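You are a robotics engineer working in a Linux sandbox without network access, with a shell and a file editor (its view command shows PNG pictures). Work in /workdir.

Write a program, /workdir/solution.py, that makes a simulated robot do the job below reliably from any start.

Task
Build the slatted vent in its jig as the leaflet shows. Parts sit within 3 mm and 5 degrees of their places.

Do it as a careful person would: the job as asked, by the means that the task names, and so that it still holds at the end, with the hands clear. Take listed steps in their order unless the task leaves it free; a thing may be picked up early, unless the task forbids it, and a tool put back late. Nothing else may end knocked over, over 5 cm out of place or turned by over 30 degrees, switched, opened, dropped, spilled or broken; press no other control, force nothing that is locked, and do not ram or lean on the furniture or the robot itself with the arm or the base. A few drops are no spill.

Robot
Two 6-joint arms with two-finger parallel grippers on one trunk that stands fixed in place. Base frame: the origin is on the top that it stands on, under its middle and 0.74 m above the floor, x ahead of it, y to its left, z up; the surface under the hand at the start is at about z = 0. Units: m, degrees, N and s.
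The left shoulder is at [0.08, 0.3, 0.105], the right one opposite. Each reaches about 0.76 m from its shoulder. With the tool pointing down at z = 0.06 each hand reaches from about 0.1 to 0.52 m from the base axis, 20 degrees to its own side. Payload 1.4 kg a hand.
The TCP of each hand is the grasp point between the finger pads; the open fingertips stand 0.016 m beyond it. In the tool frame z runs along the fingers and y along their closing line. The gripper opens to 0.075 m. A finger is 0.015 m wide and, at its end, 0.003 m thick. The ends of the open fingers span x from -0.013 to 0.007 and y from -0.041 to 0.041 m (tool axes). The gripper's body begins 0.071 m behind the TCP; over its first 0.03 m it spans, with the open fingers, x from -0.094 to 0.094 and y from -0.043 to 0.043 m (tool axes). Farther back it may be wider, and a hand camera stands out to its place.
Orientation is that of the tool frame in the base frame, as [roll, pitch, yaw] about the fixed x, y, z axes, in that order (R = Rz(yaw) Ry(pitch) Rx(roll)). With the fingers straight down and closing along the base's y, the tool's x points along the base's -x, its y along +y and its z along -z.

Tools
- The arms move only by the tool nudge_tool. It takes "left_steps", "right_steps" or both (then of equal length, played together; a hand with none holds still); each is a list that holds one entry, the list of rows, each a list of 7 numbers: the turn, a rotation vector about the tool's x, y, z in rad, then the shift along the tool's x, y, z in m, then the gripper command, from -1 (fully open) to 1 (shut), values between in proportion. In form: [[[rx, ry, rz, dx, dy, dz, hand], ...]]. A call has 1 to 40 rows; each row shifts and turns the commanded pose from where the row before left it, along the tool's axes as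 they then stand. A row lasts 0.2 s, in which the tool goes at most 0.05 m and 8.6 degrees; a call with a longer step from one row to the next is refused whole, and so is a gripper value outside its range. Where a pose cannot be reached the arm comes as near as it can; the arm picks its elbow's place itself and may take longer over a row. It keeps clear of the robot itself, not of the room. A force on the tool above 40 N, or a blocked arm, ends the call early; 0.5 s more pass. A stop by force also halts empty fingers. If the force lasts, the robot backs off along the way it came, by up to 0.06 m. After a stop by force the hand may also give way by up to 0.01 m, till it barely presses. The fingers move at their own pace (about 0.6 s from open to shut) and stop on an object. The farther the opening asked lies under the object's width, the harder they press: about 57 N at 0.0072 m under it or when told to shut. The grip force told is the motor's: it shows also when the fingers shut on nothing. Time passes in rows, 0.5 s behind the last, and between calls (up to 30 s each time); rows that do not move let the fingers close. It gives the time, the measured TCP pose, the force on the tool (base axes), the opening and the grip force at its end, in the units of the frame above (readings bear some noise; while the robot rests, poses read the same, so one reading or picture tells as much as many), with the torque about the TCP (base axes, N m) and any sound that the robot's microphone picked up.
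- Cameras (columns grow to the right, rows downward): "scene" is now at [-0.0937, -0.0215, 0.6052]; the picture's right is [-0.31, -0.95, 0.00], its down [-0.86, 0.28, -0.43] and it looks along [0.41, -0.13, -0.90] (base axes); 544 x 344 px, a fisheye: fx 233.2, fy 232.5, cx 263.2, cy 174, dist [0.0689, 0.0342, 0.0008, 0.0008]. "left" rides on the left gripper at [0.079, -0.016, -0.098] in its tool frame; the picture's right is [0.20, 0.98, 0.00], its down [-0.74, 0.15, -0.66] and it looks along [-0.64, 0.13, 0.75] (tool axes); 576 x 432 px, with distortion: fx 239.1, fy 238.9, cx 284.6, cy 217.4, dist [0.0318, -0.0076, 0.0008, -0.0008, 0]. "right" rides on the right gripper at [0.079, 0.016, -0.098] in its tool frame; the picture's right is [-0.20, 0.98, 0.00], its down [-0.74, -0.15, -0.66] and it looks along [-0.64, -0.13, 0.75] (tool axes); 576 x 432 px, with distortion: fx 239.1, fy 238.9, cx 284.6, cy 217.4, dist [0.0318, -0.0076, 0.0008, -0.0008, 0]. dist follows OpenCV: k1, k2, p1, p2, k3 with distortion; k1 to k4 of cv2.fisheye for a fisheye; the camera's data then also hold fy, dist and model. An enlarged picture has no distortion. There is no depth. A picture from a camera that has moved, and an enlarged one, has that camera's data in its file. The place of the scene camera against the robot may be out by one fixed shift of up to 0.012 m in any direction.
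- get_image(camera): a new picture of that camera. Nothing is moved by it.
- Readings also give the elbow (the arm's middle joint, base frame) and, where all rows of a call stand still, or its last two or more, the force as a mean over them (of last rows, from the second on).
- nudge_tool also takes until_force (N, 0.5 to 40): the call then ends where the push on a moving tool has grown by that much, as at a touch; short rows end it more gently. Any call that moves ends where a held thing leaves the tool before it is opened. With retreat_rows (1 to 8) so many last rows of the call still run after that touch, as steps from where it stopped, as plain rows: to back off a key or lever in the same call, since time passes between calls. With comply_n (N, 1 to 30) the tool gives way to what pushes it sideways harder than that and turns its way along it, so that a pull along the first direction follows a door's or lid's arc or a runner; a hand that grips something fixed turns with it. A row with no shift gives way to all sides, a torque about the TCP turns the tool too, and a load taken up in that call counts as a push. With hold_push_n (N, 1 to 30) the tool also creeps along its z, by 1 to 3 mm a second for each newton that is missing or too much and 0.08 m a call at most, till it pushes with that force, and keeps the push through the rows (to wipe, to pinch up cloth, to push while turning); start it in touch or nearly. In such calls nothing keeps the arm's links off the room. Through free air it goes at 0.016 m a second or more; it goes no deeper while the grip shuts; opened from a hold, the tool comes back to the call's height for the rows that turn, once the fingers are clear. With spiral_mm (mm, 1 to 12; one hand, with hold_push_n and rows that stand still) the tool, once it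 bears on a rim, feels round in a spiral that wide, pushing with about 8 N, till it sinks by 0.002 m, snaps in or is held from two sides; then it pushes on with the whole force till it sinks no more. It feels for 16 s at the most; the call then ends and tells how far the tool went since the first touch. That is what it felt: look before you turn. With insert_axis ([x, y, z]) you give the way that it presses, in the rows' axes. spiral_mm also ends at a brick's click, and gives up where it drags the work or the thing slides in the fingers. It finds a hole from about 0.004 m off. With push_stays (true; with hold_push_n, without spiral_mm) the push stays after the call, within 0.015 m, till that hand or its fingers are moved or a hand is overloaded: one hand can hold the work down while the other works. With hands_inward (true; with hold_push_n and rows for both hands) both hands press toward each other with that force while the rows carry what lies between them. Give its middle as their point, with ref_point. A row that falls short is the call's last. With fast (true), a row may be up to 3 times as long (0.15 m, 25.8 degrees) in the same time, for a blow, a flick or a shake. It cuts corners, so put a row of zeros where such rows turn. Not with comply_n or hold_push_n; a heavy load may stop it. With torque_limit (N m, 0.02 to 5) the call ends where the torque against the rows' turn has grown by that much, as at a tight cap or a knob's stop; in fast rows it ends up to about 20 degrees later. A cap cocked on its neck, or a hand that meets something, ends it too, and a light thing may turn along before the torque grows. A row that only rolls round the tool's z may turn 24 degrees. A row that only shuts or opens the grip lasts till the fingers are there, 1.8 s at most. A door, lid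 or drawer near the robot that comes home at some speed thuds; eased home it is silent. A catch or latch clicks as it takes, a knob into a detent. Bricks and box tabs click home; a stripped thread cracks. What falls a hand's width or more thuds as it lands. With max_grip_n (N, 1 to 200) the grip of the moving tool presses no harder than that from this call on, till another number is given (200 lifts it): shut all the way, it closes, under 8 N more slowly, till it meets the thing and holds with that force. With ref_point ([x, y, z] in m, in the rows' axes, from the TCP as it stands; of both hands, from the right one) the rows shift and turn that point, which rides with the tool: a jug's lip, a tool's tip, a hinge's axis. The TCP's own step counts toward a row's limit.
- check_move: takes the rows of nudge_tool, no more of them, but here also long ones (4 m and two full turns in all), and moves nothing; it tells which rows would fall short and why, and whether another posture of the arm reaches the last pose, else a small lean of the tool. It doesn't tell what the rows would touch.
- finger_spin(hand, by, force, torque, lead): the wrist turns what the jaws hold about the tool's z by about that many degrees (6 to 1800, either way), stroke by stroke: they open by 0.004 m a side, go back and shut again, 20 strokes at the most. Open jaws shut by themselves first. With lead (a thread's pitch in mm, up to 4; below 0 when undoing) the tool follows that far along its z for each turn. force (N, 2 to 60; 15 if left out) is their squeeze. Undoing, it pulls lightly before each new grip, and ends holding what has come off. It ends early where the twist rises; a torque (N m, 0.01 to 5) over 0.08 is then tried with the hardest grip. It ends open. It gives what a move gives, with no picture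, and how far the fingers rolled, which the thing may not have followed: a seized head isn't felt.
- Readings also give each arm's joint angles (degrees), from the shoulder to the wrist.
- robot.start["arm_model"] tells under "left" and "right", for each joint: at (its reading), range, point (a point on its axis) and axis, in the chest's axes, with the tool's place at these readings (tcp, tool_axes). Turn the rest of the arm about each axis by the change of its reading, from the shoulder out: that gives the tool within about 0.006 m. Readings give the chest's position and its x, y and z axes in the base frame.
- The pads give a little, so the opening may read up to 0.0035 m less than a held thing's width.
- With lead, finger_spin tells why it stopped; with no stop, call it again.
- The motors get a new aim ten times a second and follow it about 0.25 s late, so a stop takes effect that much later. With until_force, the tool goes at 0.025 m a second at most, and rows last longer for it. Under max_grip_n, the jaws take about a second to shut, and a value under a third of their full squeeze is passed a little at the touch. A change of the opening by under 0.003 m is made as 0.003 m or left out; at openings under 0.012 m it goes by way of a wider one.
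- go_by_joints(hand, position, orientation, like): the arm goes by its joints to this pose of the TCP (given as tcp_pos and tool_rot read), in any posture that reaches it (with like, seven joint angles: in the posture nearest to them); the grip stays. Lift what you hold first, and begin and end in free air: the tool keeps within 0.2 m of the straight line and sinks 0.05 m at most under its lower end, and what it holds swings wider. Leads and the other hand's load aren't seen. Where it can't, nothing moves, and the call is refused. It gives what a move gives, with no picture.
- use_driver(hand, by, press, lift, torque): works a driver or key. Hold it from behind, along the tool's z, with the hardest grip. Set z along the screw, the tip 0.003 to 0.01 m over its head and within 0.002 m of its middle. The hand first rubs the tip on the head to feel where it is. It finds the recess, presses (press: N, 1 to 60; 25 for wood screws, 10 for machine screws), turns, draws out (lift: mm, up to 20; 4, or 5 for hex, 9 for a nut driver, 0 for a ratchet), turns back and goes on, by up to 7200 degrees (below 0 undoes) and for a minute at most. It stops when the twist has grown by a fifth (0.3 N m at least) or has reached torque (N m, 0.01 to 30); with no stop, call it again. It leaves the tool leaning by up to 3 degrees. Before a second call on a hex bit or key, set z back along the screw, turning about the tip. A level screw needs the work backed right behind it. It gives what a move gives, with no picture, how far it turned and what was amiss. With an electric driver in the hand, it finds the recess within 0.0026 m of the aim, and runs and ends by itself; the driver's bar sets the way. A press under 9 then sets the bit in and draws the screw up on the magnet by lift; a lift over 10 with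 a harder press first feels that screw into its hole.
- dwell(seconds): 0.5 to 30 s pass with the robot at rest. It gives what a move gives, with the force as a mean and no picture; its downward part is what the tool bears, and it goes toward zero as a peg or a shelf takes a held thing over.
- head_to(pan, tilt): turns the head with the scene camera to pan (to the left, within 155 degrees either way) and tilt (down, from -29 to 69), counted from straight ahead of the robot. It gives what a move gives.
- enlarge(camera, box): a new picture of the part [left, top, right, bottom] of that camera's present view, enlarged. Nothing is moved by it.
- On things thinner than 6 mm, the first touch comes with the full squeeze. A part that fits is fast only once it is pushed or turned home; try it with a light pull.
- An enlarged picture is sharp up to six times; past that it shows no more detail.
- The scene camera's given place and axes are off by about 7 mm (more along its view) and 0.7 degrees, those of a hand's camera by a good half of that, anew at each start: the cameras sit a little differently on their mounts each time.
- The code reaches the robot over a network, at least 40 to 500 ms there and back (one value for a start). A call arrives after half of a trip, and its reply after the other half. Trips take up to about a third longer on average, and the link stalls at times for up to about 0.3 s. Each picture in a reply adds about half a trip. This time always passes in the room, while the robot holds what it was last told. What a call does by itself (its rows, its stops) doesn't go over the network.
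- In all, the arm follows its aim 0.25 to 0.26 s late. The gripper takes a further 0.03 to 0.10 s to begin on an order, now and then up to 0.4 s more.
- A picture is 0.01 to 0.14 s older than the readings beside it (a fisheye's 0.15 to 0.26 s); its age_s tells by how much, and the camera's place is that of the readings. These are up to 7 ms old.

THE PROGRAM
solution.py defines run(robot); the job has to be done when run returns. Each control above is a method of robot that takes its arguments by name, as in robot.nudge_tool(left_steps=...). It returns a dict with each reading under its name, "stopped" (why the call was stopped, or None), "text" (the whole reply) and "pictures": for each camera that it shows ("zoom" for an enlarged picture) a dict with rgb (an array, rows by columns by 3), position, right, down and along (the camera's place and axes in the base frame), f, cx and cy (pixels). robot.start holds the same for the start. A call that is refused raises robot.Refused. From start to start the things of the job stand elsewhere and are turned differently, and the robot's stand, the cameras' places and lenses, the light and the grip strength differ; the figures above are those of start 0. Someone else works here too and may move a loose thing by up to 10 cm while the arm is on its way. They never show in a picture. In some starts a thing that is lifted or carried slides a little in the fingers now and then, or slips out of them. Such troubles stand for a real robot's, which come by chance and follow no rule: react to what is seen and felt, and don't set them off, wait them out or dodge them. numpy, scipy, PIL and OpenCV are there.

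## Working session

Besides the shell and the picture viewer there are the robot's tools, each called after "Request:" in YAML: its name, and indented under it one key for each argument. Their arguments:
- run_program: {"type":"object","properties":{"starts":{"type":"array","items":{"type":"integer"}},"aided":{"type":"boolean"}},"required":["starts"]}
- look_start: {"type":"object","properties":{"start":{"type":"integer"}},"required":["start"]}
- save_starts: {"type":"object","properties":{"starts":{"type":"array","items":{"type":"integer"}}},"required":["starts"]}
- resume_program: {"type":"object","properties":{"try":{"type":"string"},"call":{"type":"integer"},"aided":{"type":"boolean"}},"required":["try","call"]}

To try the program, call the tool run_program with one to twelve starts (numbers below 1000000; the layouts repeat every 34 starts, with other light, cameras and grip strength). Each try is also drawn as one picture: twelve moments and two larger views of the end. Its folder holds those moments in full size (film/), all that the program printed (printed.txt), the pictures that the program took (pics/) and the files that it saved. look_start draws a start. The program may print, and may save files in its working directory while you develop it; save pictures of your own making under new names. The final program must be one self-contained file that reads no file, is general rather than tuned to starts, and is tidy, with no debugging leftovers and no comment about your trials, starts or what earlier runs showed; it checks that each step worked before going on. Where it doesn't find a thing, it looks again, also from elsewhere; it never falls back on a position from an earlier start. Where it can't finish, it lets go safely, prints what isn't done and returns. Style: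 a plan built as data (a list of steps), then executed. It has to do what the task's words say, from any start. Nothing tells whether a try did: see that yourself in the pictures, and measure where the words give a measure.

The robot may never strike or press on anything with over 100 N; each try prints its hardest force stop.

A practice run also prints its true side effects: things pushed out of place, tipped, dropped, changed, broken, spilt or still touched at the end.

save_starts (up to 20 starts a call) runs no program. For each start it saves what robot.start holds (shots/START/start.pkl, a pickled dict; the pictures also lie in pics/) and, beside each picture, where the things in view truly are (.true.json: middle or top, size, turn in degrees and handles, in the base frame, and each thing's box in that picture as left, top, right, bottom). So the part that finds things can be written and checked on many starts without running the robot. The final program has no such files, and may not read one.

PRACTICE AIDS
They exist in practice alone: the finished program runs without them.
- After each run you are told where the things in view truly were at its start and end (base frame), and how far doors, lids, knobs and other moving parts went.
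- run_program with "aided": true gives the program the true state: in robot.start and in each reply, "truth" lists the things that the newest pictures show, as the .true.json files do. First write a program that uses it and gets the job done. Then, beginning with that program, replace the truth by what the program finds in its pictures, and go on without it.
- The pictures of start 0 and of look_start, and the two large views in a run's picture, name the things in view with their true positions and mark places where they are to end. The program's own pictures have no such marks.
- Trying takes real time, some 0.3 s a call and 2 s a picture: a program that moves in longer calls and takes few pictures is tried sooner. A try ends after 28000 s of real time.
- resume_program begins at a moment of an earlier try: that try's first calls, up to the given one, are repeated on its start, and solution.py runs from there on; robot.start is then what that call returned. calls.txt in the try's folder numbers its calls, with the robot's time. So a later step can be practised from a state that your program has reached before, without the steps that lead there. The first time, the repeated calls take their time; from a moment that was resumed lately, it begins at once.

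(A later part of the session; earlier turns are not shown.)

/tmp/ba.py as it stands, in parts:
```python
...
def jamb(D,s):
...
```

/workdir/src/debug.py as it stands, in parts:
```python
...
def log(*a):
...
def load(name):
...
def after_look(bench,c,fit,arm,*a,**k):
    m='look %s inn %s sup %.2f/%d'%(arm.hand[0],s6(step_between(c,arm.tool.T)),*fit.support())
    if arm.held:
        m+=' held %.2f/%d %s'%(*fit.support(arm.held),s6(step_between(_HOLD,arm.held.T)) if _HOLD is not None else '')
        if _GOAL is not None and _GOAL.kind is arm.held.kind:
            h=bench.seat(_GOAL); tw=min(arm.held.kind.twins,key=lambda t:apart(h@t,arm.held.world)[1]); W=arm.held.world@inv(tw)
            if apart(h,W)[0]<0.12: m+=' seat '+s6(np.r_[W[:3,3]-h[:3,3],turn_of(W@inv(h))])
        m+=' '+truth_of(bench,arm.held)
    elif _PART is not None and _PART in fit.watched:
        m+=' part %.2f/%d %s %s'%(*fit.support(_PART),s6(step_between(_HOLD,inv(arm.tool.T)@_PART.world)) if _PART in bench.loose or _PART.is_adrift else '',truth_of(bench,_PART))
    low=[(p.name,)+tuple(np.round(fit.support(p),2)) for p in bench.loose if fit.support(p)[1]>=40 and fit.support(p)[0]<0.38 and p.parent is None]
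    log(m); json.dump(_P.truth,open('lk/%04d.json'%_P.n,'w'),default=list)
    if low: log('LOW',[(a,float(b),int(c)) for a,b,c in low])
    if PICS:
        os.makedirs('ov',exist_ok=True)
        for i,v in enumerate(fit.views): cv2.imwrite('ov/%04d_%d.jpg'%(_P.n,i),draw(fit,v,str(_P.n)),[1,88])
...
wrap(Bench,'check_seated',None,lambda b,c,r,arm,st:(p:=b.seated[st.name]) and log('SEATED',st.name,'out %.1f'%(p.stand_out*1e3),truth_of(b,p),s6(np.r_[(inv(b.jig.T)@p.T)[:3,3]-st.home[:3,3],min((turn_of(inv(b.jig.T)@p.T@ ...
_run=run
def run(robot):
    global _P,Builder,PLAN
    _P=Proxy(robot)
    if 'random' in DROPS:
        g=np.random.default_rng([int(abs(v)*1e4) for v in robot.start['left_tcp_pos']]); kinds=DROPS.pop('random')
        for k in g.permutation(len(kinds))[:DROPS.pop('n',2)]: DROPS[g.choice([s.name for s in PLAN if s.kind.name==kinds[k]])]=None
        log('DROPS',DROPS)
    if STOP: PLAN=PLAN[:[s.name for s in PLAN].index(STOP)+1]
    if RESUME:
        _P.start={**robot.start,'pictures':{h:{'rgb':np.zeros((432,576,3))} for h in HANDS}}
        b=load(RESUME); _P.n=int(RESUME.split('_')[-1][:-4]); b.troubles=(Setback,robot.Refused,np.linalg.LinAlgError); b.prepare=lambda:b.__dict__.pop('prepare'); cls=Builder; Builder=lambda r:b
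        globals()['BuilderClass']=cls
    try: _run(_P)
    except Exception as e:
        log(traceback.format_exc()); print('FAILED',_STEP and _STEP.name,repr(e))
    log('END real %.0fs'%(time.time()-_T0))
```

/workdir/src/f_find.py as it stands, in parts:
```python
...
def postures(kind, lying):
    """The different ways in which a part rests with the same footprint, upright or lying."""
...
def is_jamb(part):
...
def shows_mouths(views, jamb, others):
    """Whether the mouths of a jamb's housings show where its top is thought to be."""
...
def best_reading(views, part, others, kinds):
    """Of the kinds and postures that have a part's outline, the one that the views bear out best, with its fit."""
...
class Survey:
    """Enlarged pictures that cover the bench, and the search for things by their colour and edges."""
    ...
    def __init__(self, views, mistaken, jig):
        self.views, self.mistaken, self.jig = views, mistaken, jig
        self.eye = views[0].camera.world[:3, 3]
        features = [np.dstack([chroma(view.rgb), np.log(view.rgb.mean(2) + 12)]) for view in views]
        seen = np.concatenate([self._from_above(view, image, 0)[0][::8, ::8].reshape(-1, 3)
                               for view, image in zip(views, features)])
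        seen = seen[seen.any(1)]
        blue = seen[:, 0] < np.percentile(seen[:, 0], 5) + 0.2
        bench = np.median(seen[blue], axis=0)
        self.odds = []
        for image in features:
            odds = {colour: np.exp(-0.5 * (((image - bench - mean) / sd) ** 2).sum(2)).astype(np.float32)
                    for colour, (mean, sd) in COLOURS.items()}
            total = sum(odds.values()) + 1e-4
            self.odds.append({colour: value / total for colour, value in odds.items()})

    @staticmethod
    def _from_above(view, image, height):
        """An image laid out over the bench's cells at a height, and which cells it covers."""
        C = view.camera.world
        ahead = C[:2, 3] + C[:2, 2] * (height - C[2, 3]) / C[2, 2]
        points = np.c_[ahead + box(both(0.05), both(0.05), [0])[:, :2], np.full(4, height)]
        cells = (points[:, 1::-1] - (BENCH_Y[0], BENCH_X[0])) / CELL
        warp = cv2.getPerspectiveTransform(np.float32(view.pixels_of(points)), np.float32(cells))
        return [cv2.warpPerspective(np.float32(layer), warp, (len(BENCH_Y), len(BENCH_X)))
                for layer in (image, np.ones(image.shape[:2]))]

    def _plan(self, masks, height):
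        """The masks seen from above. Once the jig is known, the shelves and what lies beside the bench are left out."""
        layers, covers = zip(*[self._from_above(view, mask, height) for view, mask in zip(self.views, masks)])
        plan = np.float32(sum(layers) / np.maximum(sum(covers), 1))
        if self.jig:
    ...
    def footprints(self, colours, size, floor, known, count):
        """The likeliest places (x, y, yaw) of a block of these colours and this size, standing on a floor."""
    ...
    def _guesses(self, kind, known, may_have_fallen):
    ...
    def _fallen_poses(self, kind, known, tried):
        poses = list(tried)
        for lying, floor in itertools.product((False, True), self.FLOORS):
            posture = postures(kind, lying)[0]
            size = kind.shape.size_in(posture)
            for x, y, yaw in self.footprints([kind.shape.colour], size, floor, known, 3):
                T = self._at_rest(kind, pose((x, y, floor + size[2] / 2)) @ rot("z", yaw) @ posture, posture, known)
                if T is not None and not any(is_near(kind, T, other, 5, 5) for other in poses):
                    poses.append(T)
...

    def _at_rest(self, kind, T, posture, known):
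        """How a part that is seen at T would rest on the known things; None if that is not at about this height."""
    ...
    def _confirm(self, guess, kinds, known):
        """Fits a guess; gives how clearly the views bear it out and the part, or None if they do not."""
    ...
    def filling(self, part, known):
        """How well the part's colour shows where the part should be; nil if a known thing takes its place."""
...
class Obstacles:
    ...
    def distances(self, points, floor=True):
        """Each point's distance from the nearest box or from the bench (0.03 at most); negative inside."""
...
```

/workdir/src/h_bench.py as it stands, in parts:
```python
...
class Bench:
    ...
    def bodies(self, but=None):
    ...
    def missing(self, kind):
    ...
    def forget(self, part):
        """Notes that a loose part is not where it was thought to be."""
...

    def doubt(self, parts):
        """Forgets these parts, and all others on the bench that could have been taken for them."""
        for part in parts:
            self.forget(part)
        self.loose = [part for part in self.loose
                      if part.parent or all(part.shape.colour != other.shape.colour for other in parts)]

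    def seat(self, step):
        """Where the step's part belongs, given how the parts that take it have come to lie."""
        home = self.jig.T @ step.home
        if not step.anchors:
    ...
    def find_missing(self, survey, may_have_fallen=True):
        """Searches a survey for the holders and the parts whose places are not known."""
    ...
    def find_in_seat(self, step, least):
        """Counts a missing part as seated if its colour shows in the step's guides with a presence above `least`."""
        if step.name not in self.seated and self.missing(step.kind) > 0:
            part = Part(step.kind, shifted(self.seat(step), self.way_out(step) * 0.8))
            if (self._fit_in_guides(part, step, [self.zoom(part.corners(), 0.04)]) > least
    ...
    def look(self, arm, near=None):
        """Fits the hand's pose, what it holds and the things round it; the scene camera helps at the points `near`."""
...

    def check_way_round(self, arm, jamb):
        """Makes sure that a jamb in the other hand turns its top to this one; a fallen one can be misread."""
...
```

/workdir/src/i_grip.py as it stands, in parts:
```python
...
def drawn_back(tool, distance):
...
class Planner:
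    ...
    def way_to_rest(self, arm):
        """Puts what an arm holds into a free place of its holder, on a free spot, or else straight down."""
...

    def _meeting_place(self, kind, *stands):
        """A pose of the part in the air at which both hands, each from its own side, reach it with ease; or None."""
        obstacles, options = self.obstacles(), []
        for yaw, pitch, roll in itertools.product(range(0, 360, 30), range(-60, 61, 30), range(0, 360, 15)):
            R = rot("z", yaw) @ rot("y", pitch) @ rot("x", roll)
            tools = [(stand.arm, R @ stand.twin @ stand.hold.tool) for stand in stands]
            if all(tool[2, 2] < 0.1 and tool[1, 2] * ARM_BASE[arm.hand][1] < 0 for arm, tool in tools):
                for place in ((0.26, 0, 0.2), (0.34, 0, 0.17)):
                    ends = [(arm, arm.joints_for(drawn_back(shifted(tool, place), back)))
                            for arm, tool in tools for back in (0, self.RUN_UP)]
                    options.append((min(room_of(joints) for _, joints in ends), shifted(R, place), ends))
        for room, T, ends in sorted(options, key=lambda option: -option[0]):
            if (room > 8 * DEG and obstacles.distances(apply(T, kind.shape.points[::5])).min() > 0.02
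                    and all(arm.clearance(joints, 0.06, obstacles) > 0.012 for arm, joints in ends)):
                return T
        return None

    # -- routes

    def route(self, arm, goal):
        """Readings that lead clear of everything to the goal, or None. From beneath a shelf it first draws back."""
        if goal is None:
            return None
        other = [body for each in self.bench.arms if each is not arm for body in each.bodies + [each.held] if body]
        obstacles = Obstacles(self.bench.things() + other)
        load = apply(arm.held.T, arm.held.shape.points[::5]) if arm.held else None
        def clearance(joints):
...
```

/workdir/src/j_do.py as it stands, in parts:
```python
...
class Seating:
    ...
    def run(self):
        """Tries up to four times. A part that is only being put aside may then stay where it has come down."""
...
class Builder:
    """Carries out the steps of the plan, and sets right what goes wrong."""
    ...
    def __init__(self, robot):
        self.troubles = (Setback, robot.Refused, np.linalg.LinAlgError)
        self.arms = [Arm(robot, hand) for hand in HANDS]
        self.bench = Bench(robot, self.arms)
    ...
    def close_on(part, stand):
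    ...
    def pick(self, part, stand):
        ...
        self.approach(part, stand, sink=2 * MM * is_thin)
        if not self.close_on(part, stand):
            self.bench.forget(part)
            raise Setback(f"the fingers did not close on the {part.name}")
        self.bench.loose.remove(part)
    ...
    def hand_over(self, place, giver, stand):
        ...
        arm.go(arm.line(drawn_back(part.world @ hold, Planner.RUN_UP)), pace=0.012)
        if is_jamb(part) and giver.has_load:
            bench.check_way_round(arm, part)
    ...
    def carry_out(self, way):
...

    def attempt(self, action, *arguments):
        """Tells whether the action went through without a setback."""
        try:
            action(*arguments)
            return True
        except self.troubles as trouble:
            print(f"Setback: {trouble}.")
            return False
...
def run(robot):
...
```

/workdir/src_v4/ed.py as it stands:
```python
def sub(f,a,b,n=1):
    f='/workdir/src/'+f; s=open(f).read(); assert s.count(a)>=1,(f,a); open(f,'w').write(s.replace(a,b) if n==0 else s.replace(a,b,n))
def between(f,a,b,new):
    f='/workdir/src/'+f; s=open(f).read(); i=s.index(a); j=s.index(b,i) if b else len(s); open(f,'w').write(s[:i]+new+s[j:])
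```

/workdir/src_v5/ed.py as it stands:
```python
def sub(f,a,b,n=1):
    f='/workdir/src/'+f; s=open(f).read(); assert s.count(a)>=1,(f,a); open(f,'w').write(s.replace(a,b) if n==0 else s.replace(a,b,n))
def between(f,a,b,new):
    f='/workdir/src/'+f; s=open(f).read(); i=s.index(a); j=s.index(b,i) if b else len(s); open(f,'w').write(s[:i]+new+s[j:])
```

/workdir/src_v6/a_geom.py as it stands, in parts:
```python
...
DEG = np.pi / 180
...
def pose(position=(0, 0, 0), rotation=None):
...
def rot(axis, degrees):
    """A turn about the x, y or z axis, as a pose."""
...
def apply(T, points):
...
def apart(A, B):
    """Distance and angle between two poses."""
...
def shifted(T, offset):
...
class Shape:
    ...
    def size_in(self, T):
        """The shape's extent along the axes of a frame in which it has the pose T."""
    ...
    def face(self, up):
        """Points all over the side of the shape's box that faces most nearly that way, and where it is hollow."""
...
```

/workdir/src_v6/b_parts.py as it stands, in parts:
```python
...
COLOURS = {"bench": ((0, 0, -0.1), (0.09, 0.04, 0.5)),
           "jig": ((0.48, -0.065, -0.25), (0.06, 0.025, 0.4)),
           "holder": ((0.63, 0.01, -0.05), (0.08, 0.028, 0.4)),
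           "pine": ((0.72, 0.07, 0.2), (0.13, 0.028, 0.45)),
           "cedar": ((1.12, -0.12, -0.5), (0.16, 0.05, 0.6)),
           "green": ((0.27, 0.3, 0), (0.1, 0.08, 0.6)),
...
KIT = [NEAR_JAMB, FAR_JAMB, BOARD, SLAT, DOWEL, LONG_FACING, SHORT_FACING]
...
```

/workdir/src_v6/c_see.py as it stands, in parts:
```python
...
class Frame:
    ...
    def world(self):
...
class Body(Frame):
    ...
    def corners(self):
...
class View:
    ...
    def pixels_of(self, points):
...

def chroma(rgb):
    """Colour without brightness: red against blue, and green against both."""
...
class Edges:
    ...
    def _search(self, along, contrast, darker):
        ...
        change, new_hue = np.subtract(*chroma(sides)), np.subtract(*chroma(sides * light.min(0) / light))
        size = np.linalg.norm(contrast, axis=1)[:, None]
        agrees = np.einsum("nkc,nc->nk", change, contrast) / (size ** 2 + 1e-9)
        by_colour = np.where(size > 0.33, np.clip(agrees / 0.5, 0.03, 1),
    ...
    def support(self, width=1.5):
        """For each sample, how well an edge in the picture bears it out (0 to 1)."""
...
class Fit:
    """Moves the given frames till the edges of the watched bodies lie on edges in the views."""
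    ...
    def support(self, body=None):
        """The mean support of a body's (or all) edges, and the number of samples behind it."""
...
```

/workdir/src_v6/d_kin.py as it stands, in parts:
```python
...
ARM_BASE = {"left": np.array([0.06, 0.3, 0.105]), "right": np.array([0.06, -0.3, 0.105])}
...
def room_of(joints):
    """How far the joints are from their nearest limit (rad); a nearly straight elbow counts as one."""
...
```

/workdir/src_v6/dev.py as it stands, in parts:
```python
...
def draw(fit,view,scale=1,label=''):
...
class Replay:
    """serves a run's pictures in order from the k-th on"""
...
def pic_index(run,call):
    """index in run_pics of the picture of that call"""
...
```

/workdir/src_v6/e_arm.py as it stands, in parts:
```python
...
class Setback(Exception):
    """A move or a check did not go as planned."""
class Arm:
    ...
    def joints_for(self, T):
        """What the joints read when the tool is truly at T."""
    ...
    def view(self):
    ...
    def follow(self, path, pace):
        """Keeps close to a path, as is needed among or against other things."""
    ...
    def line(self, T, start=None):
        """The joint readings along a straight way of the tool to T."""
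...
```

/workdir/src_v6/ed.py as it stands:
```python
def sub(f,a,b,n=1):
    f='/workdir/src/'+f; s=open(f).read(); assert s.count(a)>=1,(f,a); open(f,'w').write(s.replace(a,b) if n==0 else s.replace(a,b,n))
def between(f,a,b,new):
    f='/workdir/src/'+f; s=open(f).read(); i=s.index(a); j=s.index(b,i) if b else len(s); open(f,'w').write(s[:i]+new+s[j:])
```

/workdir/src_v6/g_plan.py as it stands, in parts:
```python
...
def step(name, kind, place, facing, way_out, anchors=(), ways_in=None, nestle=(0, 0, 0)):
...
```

View /workdir/pics/m.png

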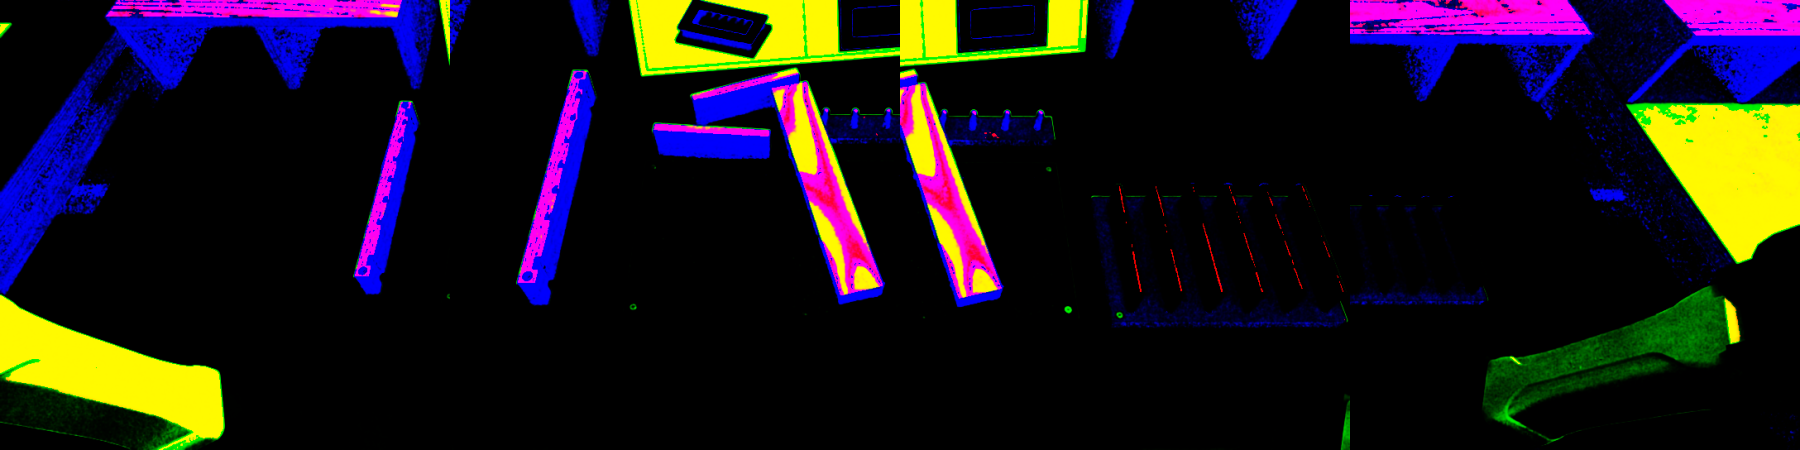

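```bash
cd /workdir; cat > /tmp/e2.py <<'EOF'
exec(open('/workdir/src/ed.py').read())
sub('f_find.py','''        for image in features:
            odds = {colour: np.exp(-0.5 * (((image - bench - mean) / sd) ** 2).sum(2)).astype(np.float32)
                    for colour, (mean, sd) in COLOURS.items()}
            total = sum(odds.values()) + 1e-4
            self.odds.append({colour: value / total for colour, value in odds.items()})
''','''        for view, image in zip(views, features):
            odds = {colour: np.exp(-0.5 * (((image - bench - mean) / sd) ** 2).sum(2)).astype(np.float32)
                    for colour, (mean, sd) in COLOURS.items()}
            total = sum(odds.values()) + 1e-4
            self.odds.append({colour: value / total for colour, value in odds.items()})
            is_overexposed_wood = (view.rgb[:, :, 0] > 250) & (view.rgb[:, :, 2] < view.rgb[:, :, 0] - 5)
            self.odds[-1]["pine"][is_overexposed_wood] = 1
''')
# doubt
between('h_bench.py','    def doubt(self, parts):','    def seat(self, step):','''    def doubt(self, parts):
        """Forgets these parts, and all others on the bench that could have been taken for them."""
        for part in parts:
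            self.forget(part)
            self.loose = [other for other in self.loose
                          if other in parts or other.parent or other.shape.colour != part.shape.colour
                          or other.is_adrift < part.is_adrift]

''')
sub('h_bench.py','''        if step.name not in self.seated and self.missing(step.kind) > 0:
''','''        has_guides = all(host in self.seated for host, _ in step.anchors)
        if has_guides and step.name not in self.seated and self.missing(step.kind) > 0:
''')
between('h_bench.py','    def check_way_round(self','    @staticmethod\n    def take','''    def watch_offer(self, arm, giver):
        """Looks, and makes sure that the part which the other hand offers is there."""
        fit = self.look(arm)
        if fit.support(giver.held)[0] < 0.25 or not giver.has_load:
            raise Setback(f"the {giver.held.name} is not to be seen in the {giver.hand} hand")
        return fit

    def check_way_round(self, jamb, views):
        """Makes sure that a held jamb turns its top to these views; one that had fallen can have been misread."""
        if not shows_mouths(views, jamb, self.bodies(but=jamb)):
            flip = rot("xyz"[np.abs(jamb.T[2, :3]).argmax()], 180)
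            jamb.T, jamb.grips = jamb.T @ flip, [grip @ flip for grip in jamb.grips]
            raise Setback(f"the {jamb.name} is the other way round")

''')
between('j_do.py','        if is_jamb(part) and giver.has_load:','        if not self.close_on(part, stand):\n            raise Setback(f"the fingers did not close on the {part.name}")\n        part.T','''        views = bench.watch_offer(arm, giver).views
        if is_jamb(part):
            bench.check_way_round(part, views)
        for back in (clear, clear, clear / 2, 0, 0):
            arm.follow(arm.line(drawn_back(part.world @ hold, back)), pace=0.005)
            bench.watch_offer(arm, giver)
''')
sub('j_do.py','''            if arm.held:
                self.carry_out(self.planner.way_to_rest(arm))
''','''            if arm.held:
                self.attempt(self.park, arm)
                self.carry_out(self.planner.way_to_rest(arm))
''')
sub('j_do.py','''        self.troubles = (Setback, robot.Refused, np.linalg.LinAlgError)
''','')
sub('j_do.py','''    def attempt(self, action, *arguments):
        """Tells whether the action went through without a setback."""
        try:
            action(*arguments)
            return True
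        except self.troubles as trouble:
''','''    @staticmethod
    def attempt(action, *arguments):
        """Tells whether the action went through; a refused call or a fit that fails is a setback like any other."""
        try:
            action(*arguments)
            return True
        except Exception as trouble:
''')
between('i_grip.py','    def _meeting_place(self','    # -- routes','''    def _meeting_place(self, kind, *stands):
        """A pose of the part in the air at which both hands, each from its own side, reach it with ease; or None.

        The second hand should see the part against the bench rather than against the wooden wall behind it.
        """
        obstacles, options = self.obstacles(), []
        for yaw, pitch, roll in itertools.product(range(0, 360, 30), range(-60, 61, 30), range(0, 360, 15)):
            R = rot("z", yaw) @ rot("y", pitch) @ rot("x", roll)
            tools = [(stand.arm, R @ stand.twin @ stand.hold.tool) for stand in stands]
            if all(tool[2, 2] < 0.1 and tool[1, 2] * ARM_BASE[arm.hand][1] < 0 for arm, tool in tools):
                ahead, _, upward = (tools[1][1] @ stands[1].arm.camera.T)[:3, 2]
                for place in ((0.26, 0, 0.2), (0.34, 0, 0.17)):
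                    ends = [(arm, arm.joints_for(drawn_back(shifted(tool, place), back)))
                            for arm, tool in tools for back in (0, self.RUN_UP)]
                    room = min(room_of(joints) for _, joints in ends) / DEG
                    if room > 8:
                        cost = max(0, 16 - room) / 12 + upward + 0.5 * max(0, ahead)
                        options.append((cost, shifted(R, place), ends))
        for _, T, ends in sorted(options, key=lambda option: option[0]):
            if (obstacles.distances(apply(T, kind.shape.points[::5])).min() > 0.02
                    and all(arm.clearance(joints, 0.06, obstacles) > 0.012 for arm, joints in ends)):
                return T
        return None

''')
sub('debug.py',"b.troubles=(Setback,robot.Refused,np.linalg.LinAlgError); ","")
sub('debug.py',"_run=run\n","""_att=Builder.attempt
def _attempt(action,*a):
    def f():
        try: action(*a)
        except Setback: raise
        except Exception as e: log('EXCEPTION',traceback.format_exc()); print('EXCEPTION',repr(e)); raise
    return _att(f)
Builder.attempt=staticmethod(_attempt)
_run=run
""")
EOF
python3 /tmp/e2.py; awk 'length>120{print FILENAME": "FNR}' src/[a-z]_*.py; cat /tmp/s9.py; cat > /tmp/c2.py <<'EOF'
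exec(open('/workdir/src/dev.py').read())
for f in sys.argv[1:]:
    B,views=load(f); B.mistaken=[]; B.loose=[p for p in B.loose if not p.is_adrift]; n=len(B.loose); t=time.time()
    B.zoom=lambda *a:views[1]
    B.find_missing(Survey(views,[],B.jig))
    print(f,'%.0fs'%(time.time()-t),[(p.name,(p.world[:3,3]*1e3).round().tolist(),p.world[2,:3].round(2).tolist()) for p in B.loose[n:]])
EOF
python3 /tmp/c2.py runs/028_start55/survey_{97,137,156}.pkl
```

```text
# first surveys again, against the earlier result
exec(open('/workdir/src/dev.py').read())
for run in sys.argv[1:]:
    d=f'/workdir/runs/{run}'
    B,views=load(sorted(glob.glob(d+'/survey_*.pkl'),key=lambda f:int(f.split('_')[-1][:-4]))[0])
    for k in KIT: k.shape.holes=k.shape.holes
    old=B.loose; oldf=list(B.fixtures); B.loose=[]; B.fixtures=[f for f in B.fixtures if f.name not in(RACK.name,BLOCK.name)]
    B.zoom=None; t=time.time(); S=Survey(views,[],None); j=S.find_fixture('jig',JIG,[]); S.jig=B.jig; B.find_missing(S,False)
    bad=[(p.name,(p.world[:3,3]*1e3).round().tolist()) for p in B.loose if not any(q.kind is p.kind and is_near(p.kind,p.world,q.world,2,2) for q in old)]
    print(run,'%.0fs'%(time.time()-t),'jig %.1f'%(apart(j[0].T,B.jig.T)[0]*1e3),len(B.loose),bad,flush=True)
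runs/028_start55/survey_97.pkl 3s []
runs/028_start55/survey_137.pkl 3s []
runs/028_start55/survey_156.pkl 3s []
```

```bash
cd /workdir; cat > /tmp/c3.py <<'EOF'
exec(open('/workdir/src/dev.py').read())
B,views=load(sys.argv[1]); B.mistaken=[]; B.loose=[p for p in B.loose if not p.is_adrift]
S=Survey(views,[],B.jig); known=B.bodies(); kind=[k for k in KIT if B.missing(k)>0][0]; print(kind.name)
for lying,floor in itertools.product((False,True),S.FLOORS):
    posture=postures(kind,lying)[0]; size=kind.shape.size_in(posture)
    for x,y,yaw in S.footprints([kind.shape.colour],size,floor,known,3):
        T=S._at_rest(kind,pose((x,y,floor+size[2]/2))@rot('z',yaw)@posture,posture,known)
        print(lying,floor,round(x*1e3),round(y*1e3),round(yaw),None if T is None else ((T[:3,3]*1e3).round(),T[2,:3].round(2)))
ims=[]
for g in S._guesses(kind,known,True):
    T0=g.T.copy(); f=Fit(views,[g],known+[g],[g]).run((14,5),search=True); s=f.support(); fl=S.filling(g,known); g.T=T0
    r=S._confirm(g,[kind],known)
    print((T0[:3,3]*1e3).round(),T0[2,:3].round(2),'%.2f/%d'%s,'fill %.2f'%fl,r and (round(r[0],1),(r[1].T[:3,3]*1e3).round()))
EOF
python3 /tmp/c3.py runs/028_start55/survey_156.pkl;  python3 /tmp/c3.py runs/028_start55/survey_97.pkl
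```

```text
near jamb
False 0.0 361 -39 12 None
False 0.0 327 -48 15 None
False 0.0 380 -34 8 None
False 0.018000000000000002 354 -36 10 (array([354., -36.,  41.]), array([0., 0., 1.]))
False 0.018000000000000002 329 -43 15 (array([329., -43.,  41.]), array([0., 0., 1.]))
False 0.018000000000000002 288 -52 15 (array([288., -52.,  41.]), array([0., 0., 1.]))
False 0.038 345 -33 10 None
False 0.038 314 -41 12 None
False 0.038 294 -47 15 None
False 0.058 335 -32 10 None
False 0.058 292 -42 12 None
False 0.058 356 -28 10 None
True 0.0 369 -34 15 None
True 0.0 388 -27 12 None
True 0.0 365 -47 8 None
True 0.018000000000000002 351 -34 15 (array([351., -34.,  27.]), array([0., 1., 0.]))
True 0.018000000000000002 379 -28 15 (array([379., -28.,  27.]), array([0., 1., 0.]))
True 0.018000000000000002 354 -45 8 (array([345., -44.,  39.]), array([0.09, 1.  , 0.02]))
True 0.038 339 -33 15 None
True 0.038 334 -41 20 None
True 0.038 342 -25 10 None
True 0.058 332 -29 15 None
True 0.058 357 -22 15 None
True 0.058 324 -39 20 None
[361. -39.  23.] [0. 0. 1.] 0.11/880 fill 0.00 None
[327. -48.  23.] [0. 0. 1.] 0.10/894 fill 0.00 None
[380. -34.  23.] [0. 0. 1.] 0.10/668 fill 0.00 None
[304. -54.  23.] [0. 0. 1.] 0.08/873 fill 0.00 None
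[405. -27.  23.] [0. 0. 1.] 0.12/790 fill 0.00 None
[347. -44.  23.] [0. 0. 1.] 0.09/904 fill 0.00 None
[354. -36.  41.] [0. 0. 1.] 0.13/596 fill 0.80 None
[329. -43.  41.] [0. 0. 1.] 0.11/990 fill 0.00 None
[288. -52.  41.] [0. 0. 1.] 0.13/679 fill 0.69 None
[351. -34.  27.] [0. 1. 0.] 0.21/1020 fill 0.76 None
[379. -28.  27.] [0. 1. 0.] 0.20/993 fill 0.81 None
[345. -44.  39.] [0.09 1.   0.02] 0.20/1022 fill 0.80 None
near jamb
False 0.0 351 7 22 None
False 0.0 373 16 22 None
False 0.0 307 -10 20 None
False 0.018000000000000002 342 10 22 None
False 0.018000000000000002 340 -2 30 None
False 0.038 333 13 22 (array([337.,  13.,  56.]), array([ 0.12, -0.07,  0.99]))
False 0.038 323 -2 30 (array([328.,  -2.,  54.]), array([ 0.11, -0.06,  0.99]))
True 0.0 357 0 28 None
True 0.0 340 -7 30 None
True 0.0 343 -12 22 None
True 0.018000000000000002 346 2 28 None
True 0.018000000000000002 326 -8 28 (array([317.,  -8.,  41.]), array([0.12, 0.99, 0.06]))
True 0.018000000000000002 343 -6 22 None
True 0.038 329 0 28 (array([333.,  -0.,  41.]), array([0.12, 0.99, 0.06]))
True 0.038 308 -11 28 (array([314., -11.,  38.]), array([0.12, 0.99, 0.06]))
True 0.038 327 -6 35 (array([332.,  -6.,  41.]), array([0.11, 0.99, 0.09]))
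True 0.058 314 -2 28 None
True 0.058 290 -12 28 None
True 0.058 323 -2 22 None
[351.   7.  23.] [0. 0. 1.] 0.18/596 fill 0.00 None
[373.  16.  23.] [0. 0. 1.] 0.18/522 fill 0.00 None
[307. -10.  23.] [0. 0. 1.] 0.15/735 fill 0.00 None
[345.  -7.  23.] [0. 0. 1.] 0.13/651 fill 0.00 None
[289. -16.  23.] [0. 0. 1.] 0.13/782 fill 0.00 None
[337.  13.  56.] [ 0.12 -0.07  0.99] 0.31/358 fill 0.96 None
[328.  -2.  54.] [ 0.11 -0.06  0.99] 0.13/874 fill 0.54 None
[317.  -8.  41.] [0.12 0.99 0.06] 0.23/833 fill 0.61 None
[333.  -0.  41.] [0.12 0.99 0.06] 0.23/741 fill 0.66 None
[314. -11.  38.] [0.12 0.99 0.06] 0.22/757 fill 0.66 None
[332.  -6.  41.] [0.11 0.99 0.09] 0.23/727 fill 0.65 None
```

```bash
cd /workdir; python3 - <<'EOF'
exec(open('/workdir/src/ed.py').read())
sub('f_find.py','''        poses = list(tried)
        for lying, floor in itertools.product((False, True), self.FLOORS):
            posture = postures(kind, lying)[0]
''','''        poses = list(tried)
        plain_side_up = min(postures(kind, True), key=lambda posture: kind.shape.face(posture[2, :3])[1].sum())
        for posture, floor in itertools.product((pose(), plain_side_up), self.FLOORS):
''')
EOF
python3 /tmp/c3.py runs/028_start55/survey_156.pkl | tail -4;  python3 /tmp/c3.py runs/028_start55/survey_97.pkl | tail -5; python3 /tmp/c2.py runs/028_start55/survey_{58,97,137,156}.pkl
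```

```text
[288. -52.  41.] [0. 0. 1.] 0.13/679 fill 0.69 None
[351. -34.  27.] [-0. -1.  0.] 0.36/426 fill 0.75 None
[379. -28.  27.] [-0. -1.  0.] 0.39/399 fill 0.79 None
[345. -44.  39.] [-0.09 -1.    0.02] 0.34/408 fill 0.75 None
[328.  -2.  54.] [ 0.11 -0.06  0.99] 0.13/874 fill 0.54 None
[317.  -8.  41.] [-0.12 -0.99  0.06] 0.39/262 fill 0.68 None
[333.  -0.  41.] [-0.12 -0.99  0.06] 0.44/265 fill 0.00 None
[314. -11.  38.] [-0.12 -0.99  0.06] 0.37/260 fill 0.63 None
[332.  -6.  41.] [-0.11 -0.99  0.09] 0.38/250 fill 0.69 None
runs/028_start55/survey_58.pkl 3s []
runs/028_start55/survey_97.pkl 3s []
runs/028_start55/survey_137.pkl 3s []
runs/028_start55/survey_156.pkl 3s []
```

```bash
cd /workdir; cat > /tmp/c4.py <<'EOF'
exec(open('/workdir/src/dev.py').read())
ims=[]
for fn in sys.argv[1:]:
    B,views=load(fn); B.mistaken=[]; old=[p for p in B.loose if p.is_adrift]; B.loose=[p for p in B.loose if not p.is_adrift]
    S=Survey(views,[],B.jig); known=B.bodies(); kind=[k for k in KIT if B.missing(k)>0][0]; res=[]
    for g in S._guesses(kind,known,True)+old:
        T0=g.T.copy(); f=Fit(views,[g],known+[g],[g]).run((14,5),search=True); s=f.support()
        if s[0]>0.2:
            p,f=best_reading(views,g,known,[kind]); res.append((f.support()[0],f,p)); print(g in old,(T0[:3,3]*1e3).round(),T0[2,:3].round(2),'%.2f/%d'%s,'->',(p.T[:3,3]*1e3).round(),p.T[2,:3].round(2),'%.2f/%d'%f.support(),'fill %.2f'%S.filling(p,known))
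    s,f,p=max(res,key=lambda r:r[0]); v=max(views,key=lambda v:sum(e.count for e in f.edges if e.view is v))
    im=draw(f,v,scale=2); px=v.pixels_of(p.corners())*2; a=np.maximum(px.min(0)-30,0).astype(int); b=(px.max(0)+30).astype(int)
    c=im[a[1]:b[1],a[0]:b[0]]; o=np.zeros((760,560,3),np.uint8); c=c[:760,:560]; o[:c.shape[0],:c.shape[1]]=c; ims.append(o)
cv2.imwrite('pics/m.png',np.hstack(ims))
EOF
python3 /tmp/c4.py runs/028_start55/survey_{58,97,156}.pkl
```

```text
False [332. 117.  41.] [-0.09 -0.99  0.1 ] 0.32/316 -> [325. 126.  44.] [ 0.28 -0.9   0.33] 0.36/311 fill 1.01
False [318. 138.  42.] [-0.1  -0.99  0.  ] 0.35/293 -> [323. 135.  42.] [ 0.   -0.84 -0.55] 0.36/248 fill 1.01
False [310. 151.  42.] [-0.09 -0.99  0.1 ] 0.43/180 -> [320. 143.  38.] [ 0.03 -0.85 -0.53] 0.44/211 fill 1.01
True [336. 120.  39.] [ 0.   -0.84  0.54] 0.51/220 -> [335. 119.  40.] [-0.   -0.84  0.54] 0.51/220 fill 1.01
False [337.  13.  56.] [ 0.12 -0.07  0.99] 0.31/358 -> [336.  21.  56.] [ 0.17 -0.31  0.93] 0.32/351 fill 0.96
False [317.  -8.  41.] [-0.12 -0.99  0.06] 0.39/262 -> [324.  -5.  42.] [ 0.07 -0.99 -0.09] 0.37/424 fill 0.64
False [333.  -0.  41.] [-0.12 -0.99  0.06] 0.44/265 -> [335.   3.  48.] [ 0.18 -0.98 -0.09] 0.43/355 fill 0.60
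False [314. -11.  38.] [-0.12 -0.99  0.06] 0.37/260 -> [318.  -8.  43.] [ 0.13 -0.99 -0.1 ] 0.37/415 fill 0.63
False [332.  -6.  41.] [-0.11 -0.99  0.09] 0.38/250 -> [325.  -4.  45.] [ 0.16 -0.98 -0.1 ] 0.38/403 fill 0.64
False [351. -34.  27.] [-0. -1.  0.] 0.36/426 -> [339. -32.  47.] [-0.08 -0.99  0.12] 0.35/522 fill 0.69
False [379. -28.  27.] [-0. -1.  0.] 0.39/399 -> [368. -25.  46.] [ 0.01 -0.99 -0.11] 0.40/402 fill 0.79
False [345. -44.  39.] [-0.09 -1.    0.02] 0.34/408 -> [344. -28.  55.] [ 0.08 -0.99  0.14] 0.38/497 fill 0.72
```

View /workdir/pics/m.png

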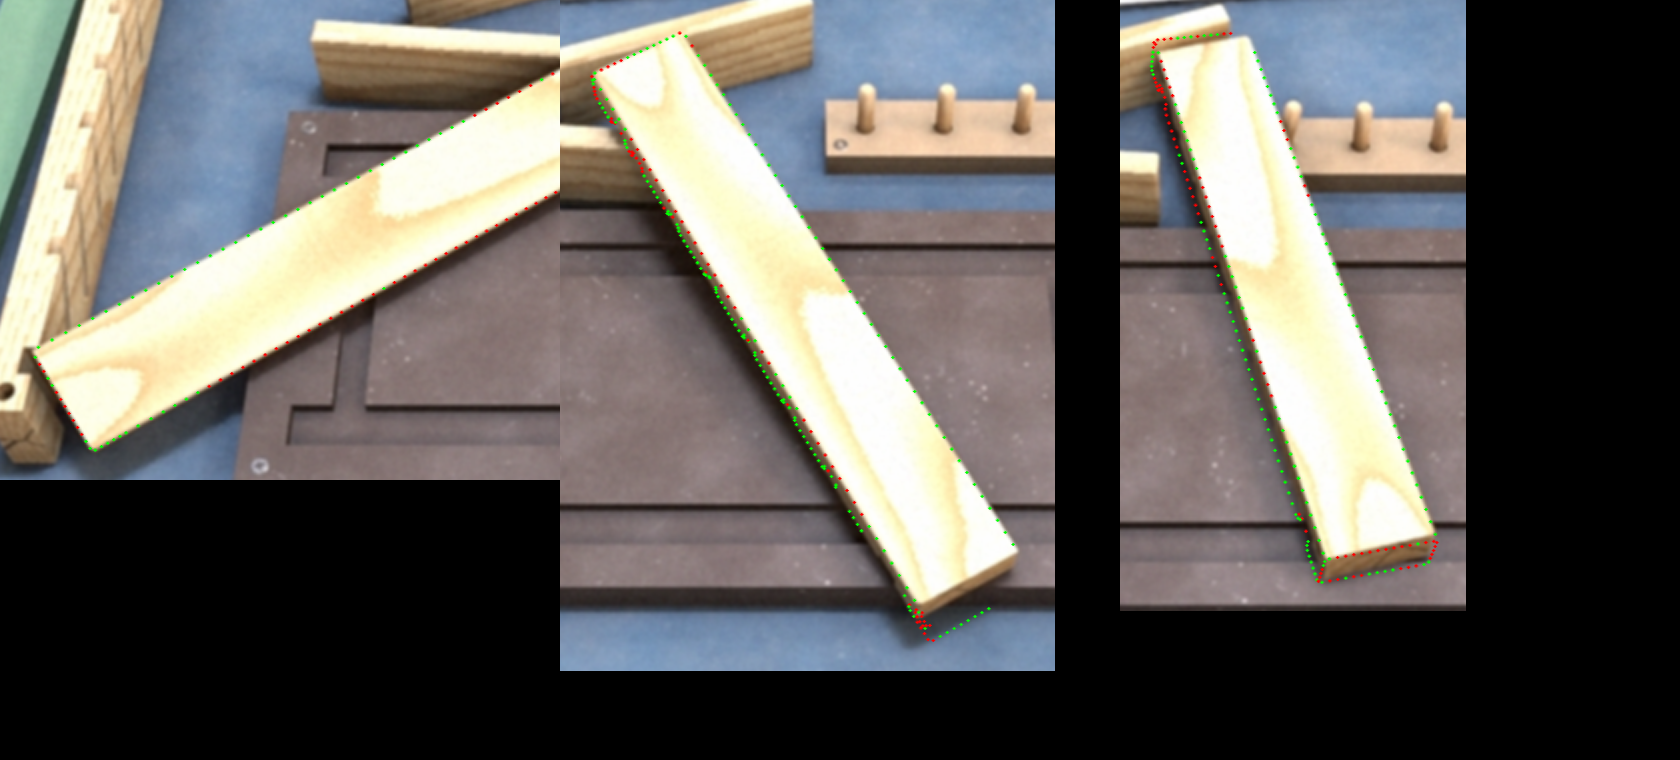

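```bash
cd /workdir; cat > /tmp/rg.py <<'EOF'
# regression of looks: prints the fitted relation for a sample of looks
exec(open('/workdir/src/dev.py').read())
out={}
for run in sys.argv[2:]:
    fs=sorted(glob.glob(f'runs/{run}/lk/*.pkl'))[::7]
    for f in fs:
        c=int(f[-8:-4]); b,arm,a,k,st=load(f); arm.robot=b.robot=Replay(run,pic_index(run,c))
        fit=b.look(arm,*a); out[run,c]=(arm.tool.T.copy(),arm.held.world.copy() if arm.held else None,fit.support()[0],st,np.mean(fit.views[0].rgb[:,:,0]>250))
pickle.dump(out,open(sys.argv[1],'wb'))
EOF
python3 /tmp/rg.py /tmp/rg_a1.pkl 028_start55 028_start54 & python3 /tmp/rg.py /tmp/rg_a2.pkl 028_start63 028_start65; wait
python3 - <<'EOF'
exec(open('/workdir/src/ed.py').read())
sub('c_see.py','''        size = np.linalg.norm(contrast, axis=1)[:, None]
''','''        new_hue[sides[..., 0].max(0) > OVEREXPOSED] = 0
        size = np.linalg.norm(contrast, axis=1)[:, None]
''')
sub('c_see.py','''def chroma(rgb):''','''OVEREXPOSED = 248


def chroma(rgb):''')
sub('f_find.py','view.rgb[:, :, 0] > 250','view.rgb[:, :, 0] > OVEREXPOSED')
EOF
python3 /tmp/c4.py runs/028_start55/survey_{58,97,156}.pkl;  python3 /tmp/c2.py runs/028_start55/survey_{58,97,137,156}.pkl
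python3 /tmp/rg.py /tmp/rg_b1.pkl 028_start55 028_start54 & python3 /tmp/rg.py /tmp/rg_b2.pkl 028_start63 028_start65; wait
cat > /tmp/rgc.py <<'EOF'
exec(open('/workdir/src/dev.py').read())
A={};B={}
for i in '12': A.update(pickle.load(open(f'/tmp/rg_a{i}.pkl','rb'))); B.update(pickle.load(open(f'/tmp/rg_b{i}.pkl','rb')))
for run in sorted({k[0] for k in A}):
    ks=[k for k in A if k[0]==run]; d=np.array([apart(A[k][0],B[k][0])[0]*1e3 for k in ks]); h=np.array([apart(A[k][1],B[k][1])[0]*1e3 for k in ks if A[k][1] is not None])
    print(run,len(ks),'clipped %.3f'%np.mean([A[k][4] for k in ks]),'tool',np.percentile(d,[50,90,100]),'held',np.percentile(h,[50,90,100]),'sup %.3f %.3f'%(np.mean([A[k][2] for k in ks]),np.mean([B[k][2] for k in ks])))
EOF
python3 /tmp/rgc.py
```

```text
False [332. 117.  41.] [-0.09 -0.99  0.1 ] 0.55/310 -> [329. 121.  46.] [-0.03 -0.83 -0.56] 0.65/254 fill 1.01
False [318. 138.  42.] [-0.1  -0.99  0.  ] 0.51/214 -> [321. 136.  42.] [-0.01 -0.84 -0.55] 0.52/247 fill 1.01
False [310. 151.  42.] [-0.09 -0.99  0.1 ] 0.31/298 -> [313. 152.  39.] [-0.02 -1.   -0.06] 0.32/299 fill 1.01
True [336. 120.  39.] [ 0.   -0.84  0.54] 0.67/220 -> [335. 119.  40.] [-0.   -0.84 -0.54] 0.66/255 fill 1.01
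False [351.   7.  23.] [0. 0. 1.] 0.24/609 -> [336.  14.  23.] [-0. -0. -1.] 0.25/489 fill 0.00
False [373.  16.  23.] [0. 0. 1.] 0.23/521 -> [362.  26.  23.] [-0. -0. -1.] 0.28/414 fill 0.00
False [289. -16.  23.] [0. 0. 1.] 0.21/777 -> [278. -13.  23.] [-0. -0. -1.] 0.16/341 fill 0.00
False [337.  13.  56.] [ 0.12 -0.07  0.99] 0.35/359 -> [341.  18.  45.] [ 0.08 -0.28  0.96] 0.41/413 fill 0.00
False [317.  -8.  41.] [-0.12 -0.99  0.06] 0.44/353 -> [320.  -7.  43.] [ 0.09 -0.99 -0.09] 0.45/418 fill 0.65
False [333.  -0.  41.] [-0.12 -0.99  0.06] 0.51/319 -> [335.   2.  48.] [ 0.19 -0.98 -0.09] 0.50/388 fill 0.62
False [314. -11.  38.] [-0.12 -0.99  0.06] 0.41/348 -> [311. -13.  40.] [ 0.06 -0.99 -0.09] 0.43/424 fill 0.64
False [332.  -6.  41.] [-0.11 -0.99  0.09] 0.43/310 -> [331.  -5.  35.] [ 0.15 -0.97 -0.19] 0.44/242 fill 0.00
False [351. -34.  27.] [-0. -1.  0.] 0.43/426 -> [339. -32.  47.] [-0.08 -0.99  0.12] 0.42/522 fill 0.70
False [379. -28.  27.] [-0. -1.  0.] 0.60/160 -> [372. -26.  40.] [-0.03 -1.    0.09] 0.48/481 fill 0.73
False [345. -44.  39.] [-0.09 -1.    0.02] 0.42/302 -> [350. -35.  37.] [-0.07 -0.98  0.18] 0.47/380 fill 0.71
runs/028_start55/survey_58.pkl 3s [('near jamb', [329.0, 121.0, 46.0], [-0.03, -0.83, -0.56])]
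runs/028_start55/survey_97.pkl 3s [('near jamb', [322.0, -7.0, 40.0], [0.11, -0.99, -0.07])]
runs/028_start55/survey_137.pkl 3s [('near jamb', [367.0, -25.0, 46.0], [-0.04, -0.99, 0.11])]
runs/028_start55/survey_156.pkl 3s [('near jamb', [372.0, -26.0, 40.0], [-0.03, -1.0, 0.09])]
028_start54 39 clipped 0.005 tool [0.   0.01 0.04] held [0.   0.01 0.01] sup 0.640 0.642
028_start55 54 clipped 0.016 tool [0.   0.01 0.03] held [0.   0.01 0.03] sup 0.633 0.640
028_start63 42 clipped 0.058 tool [0.   0.03 0.07] held [0.   0.04 0.62] sup 0.636 0.647
028_start65 39 clipped 0.016 tool [0.   0.01 0.02] held [0.   0.02 0.02] sup 0.627 0.630
```

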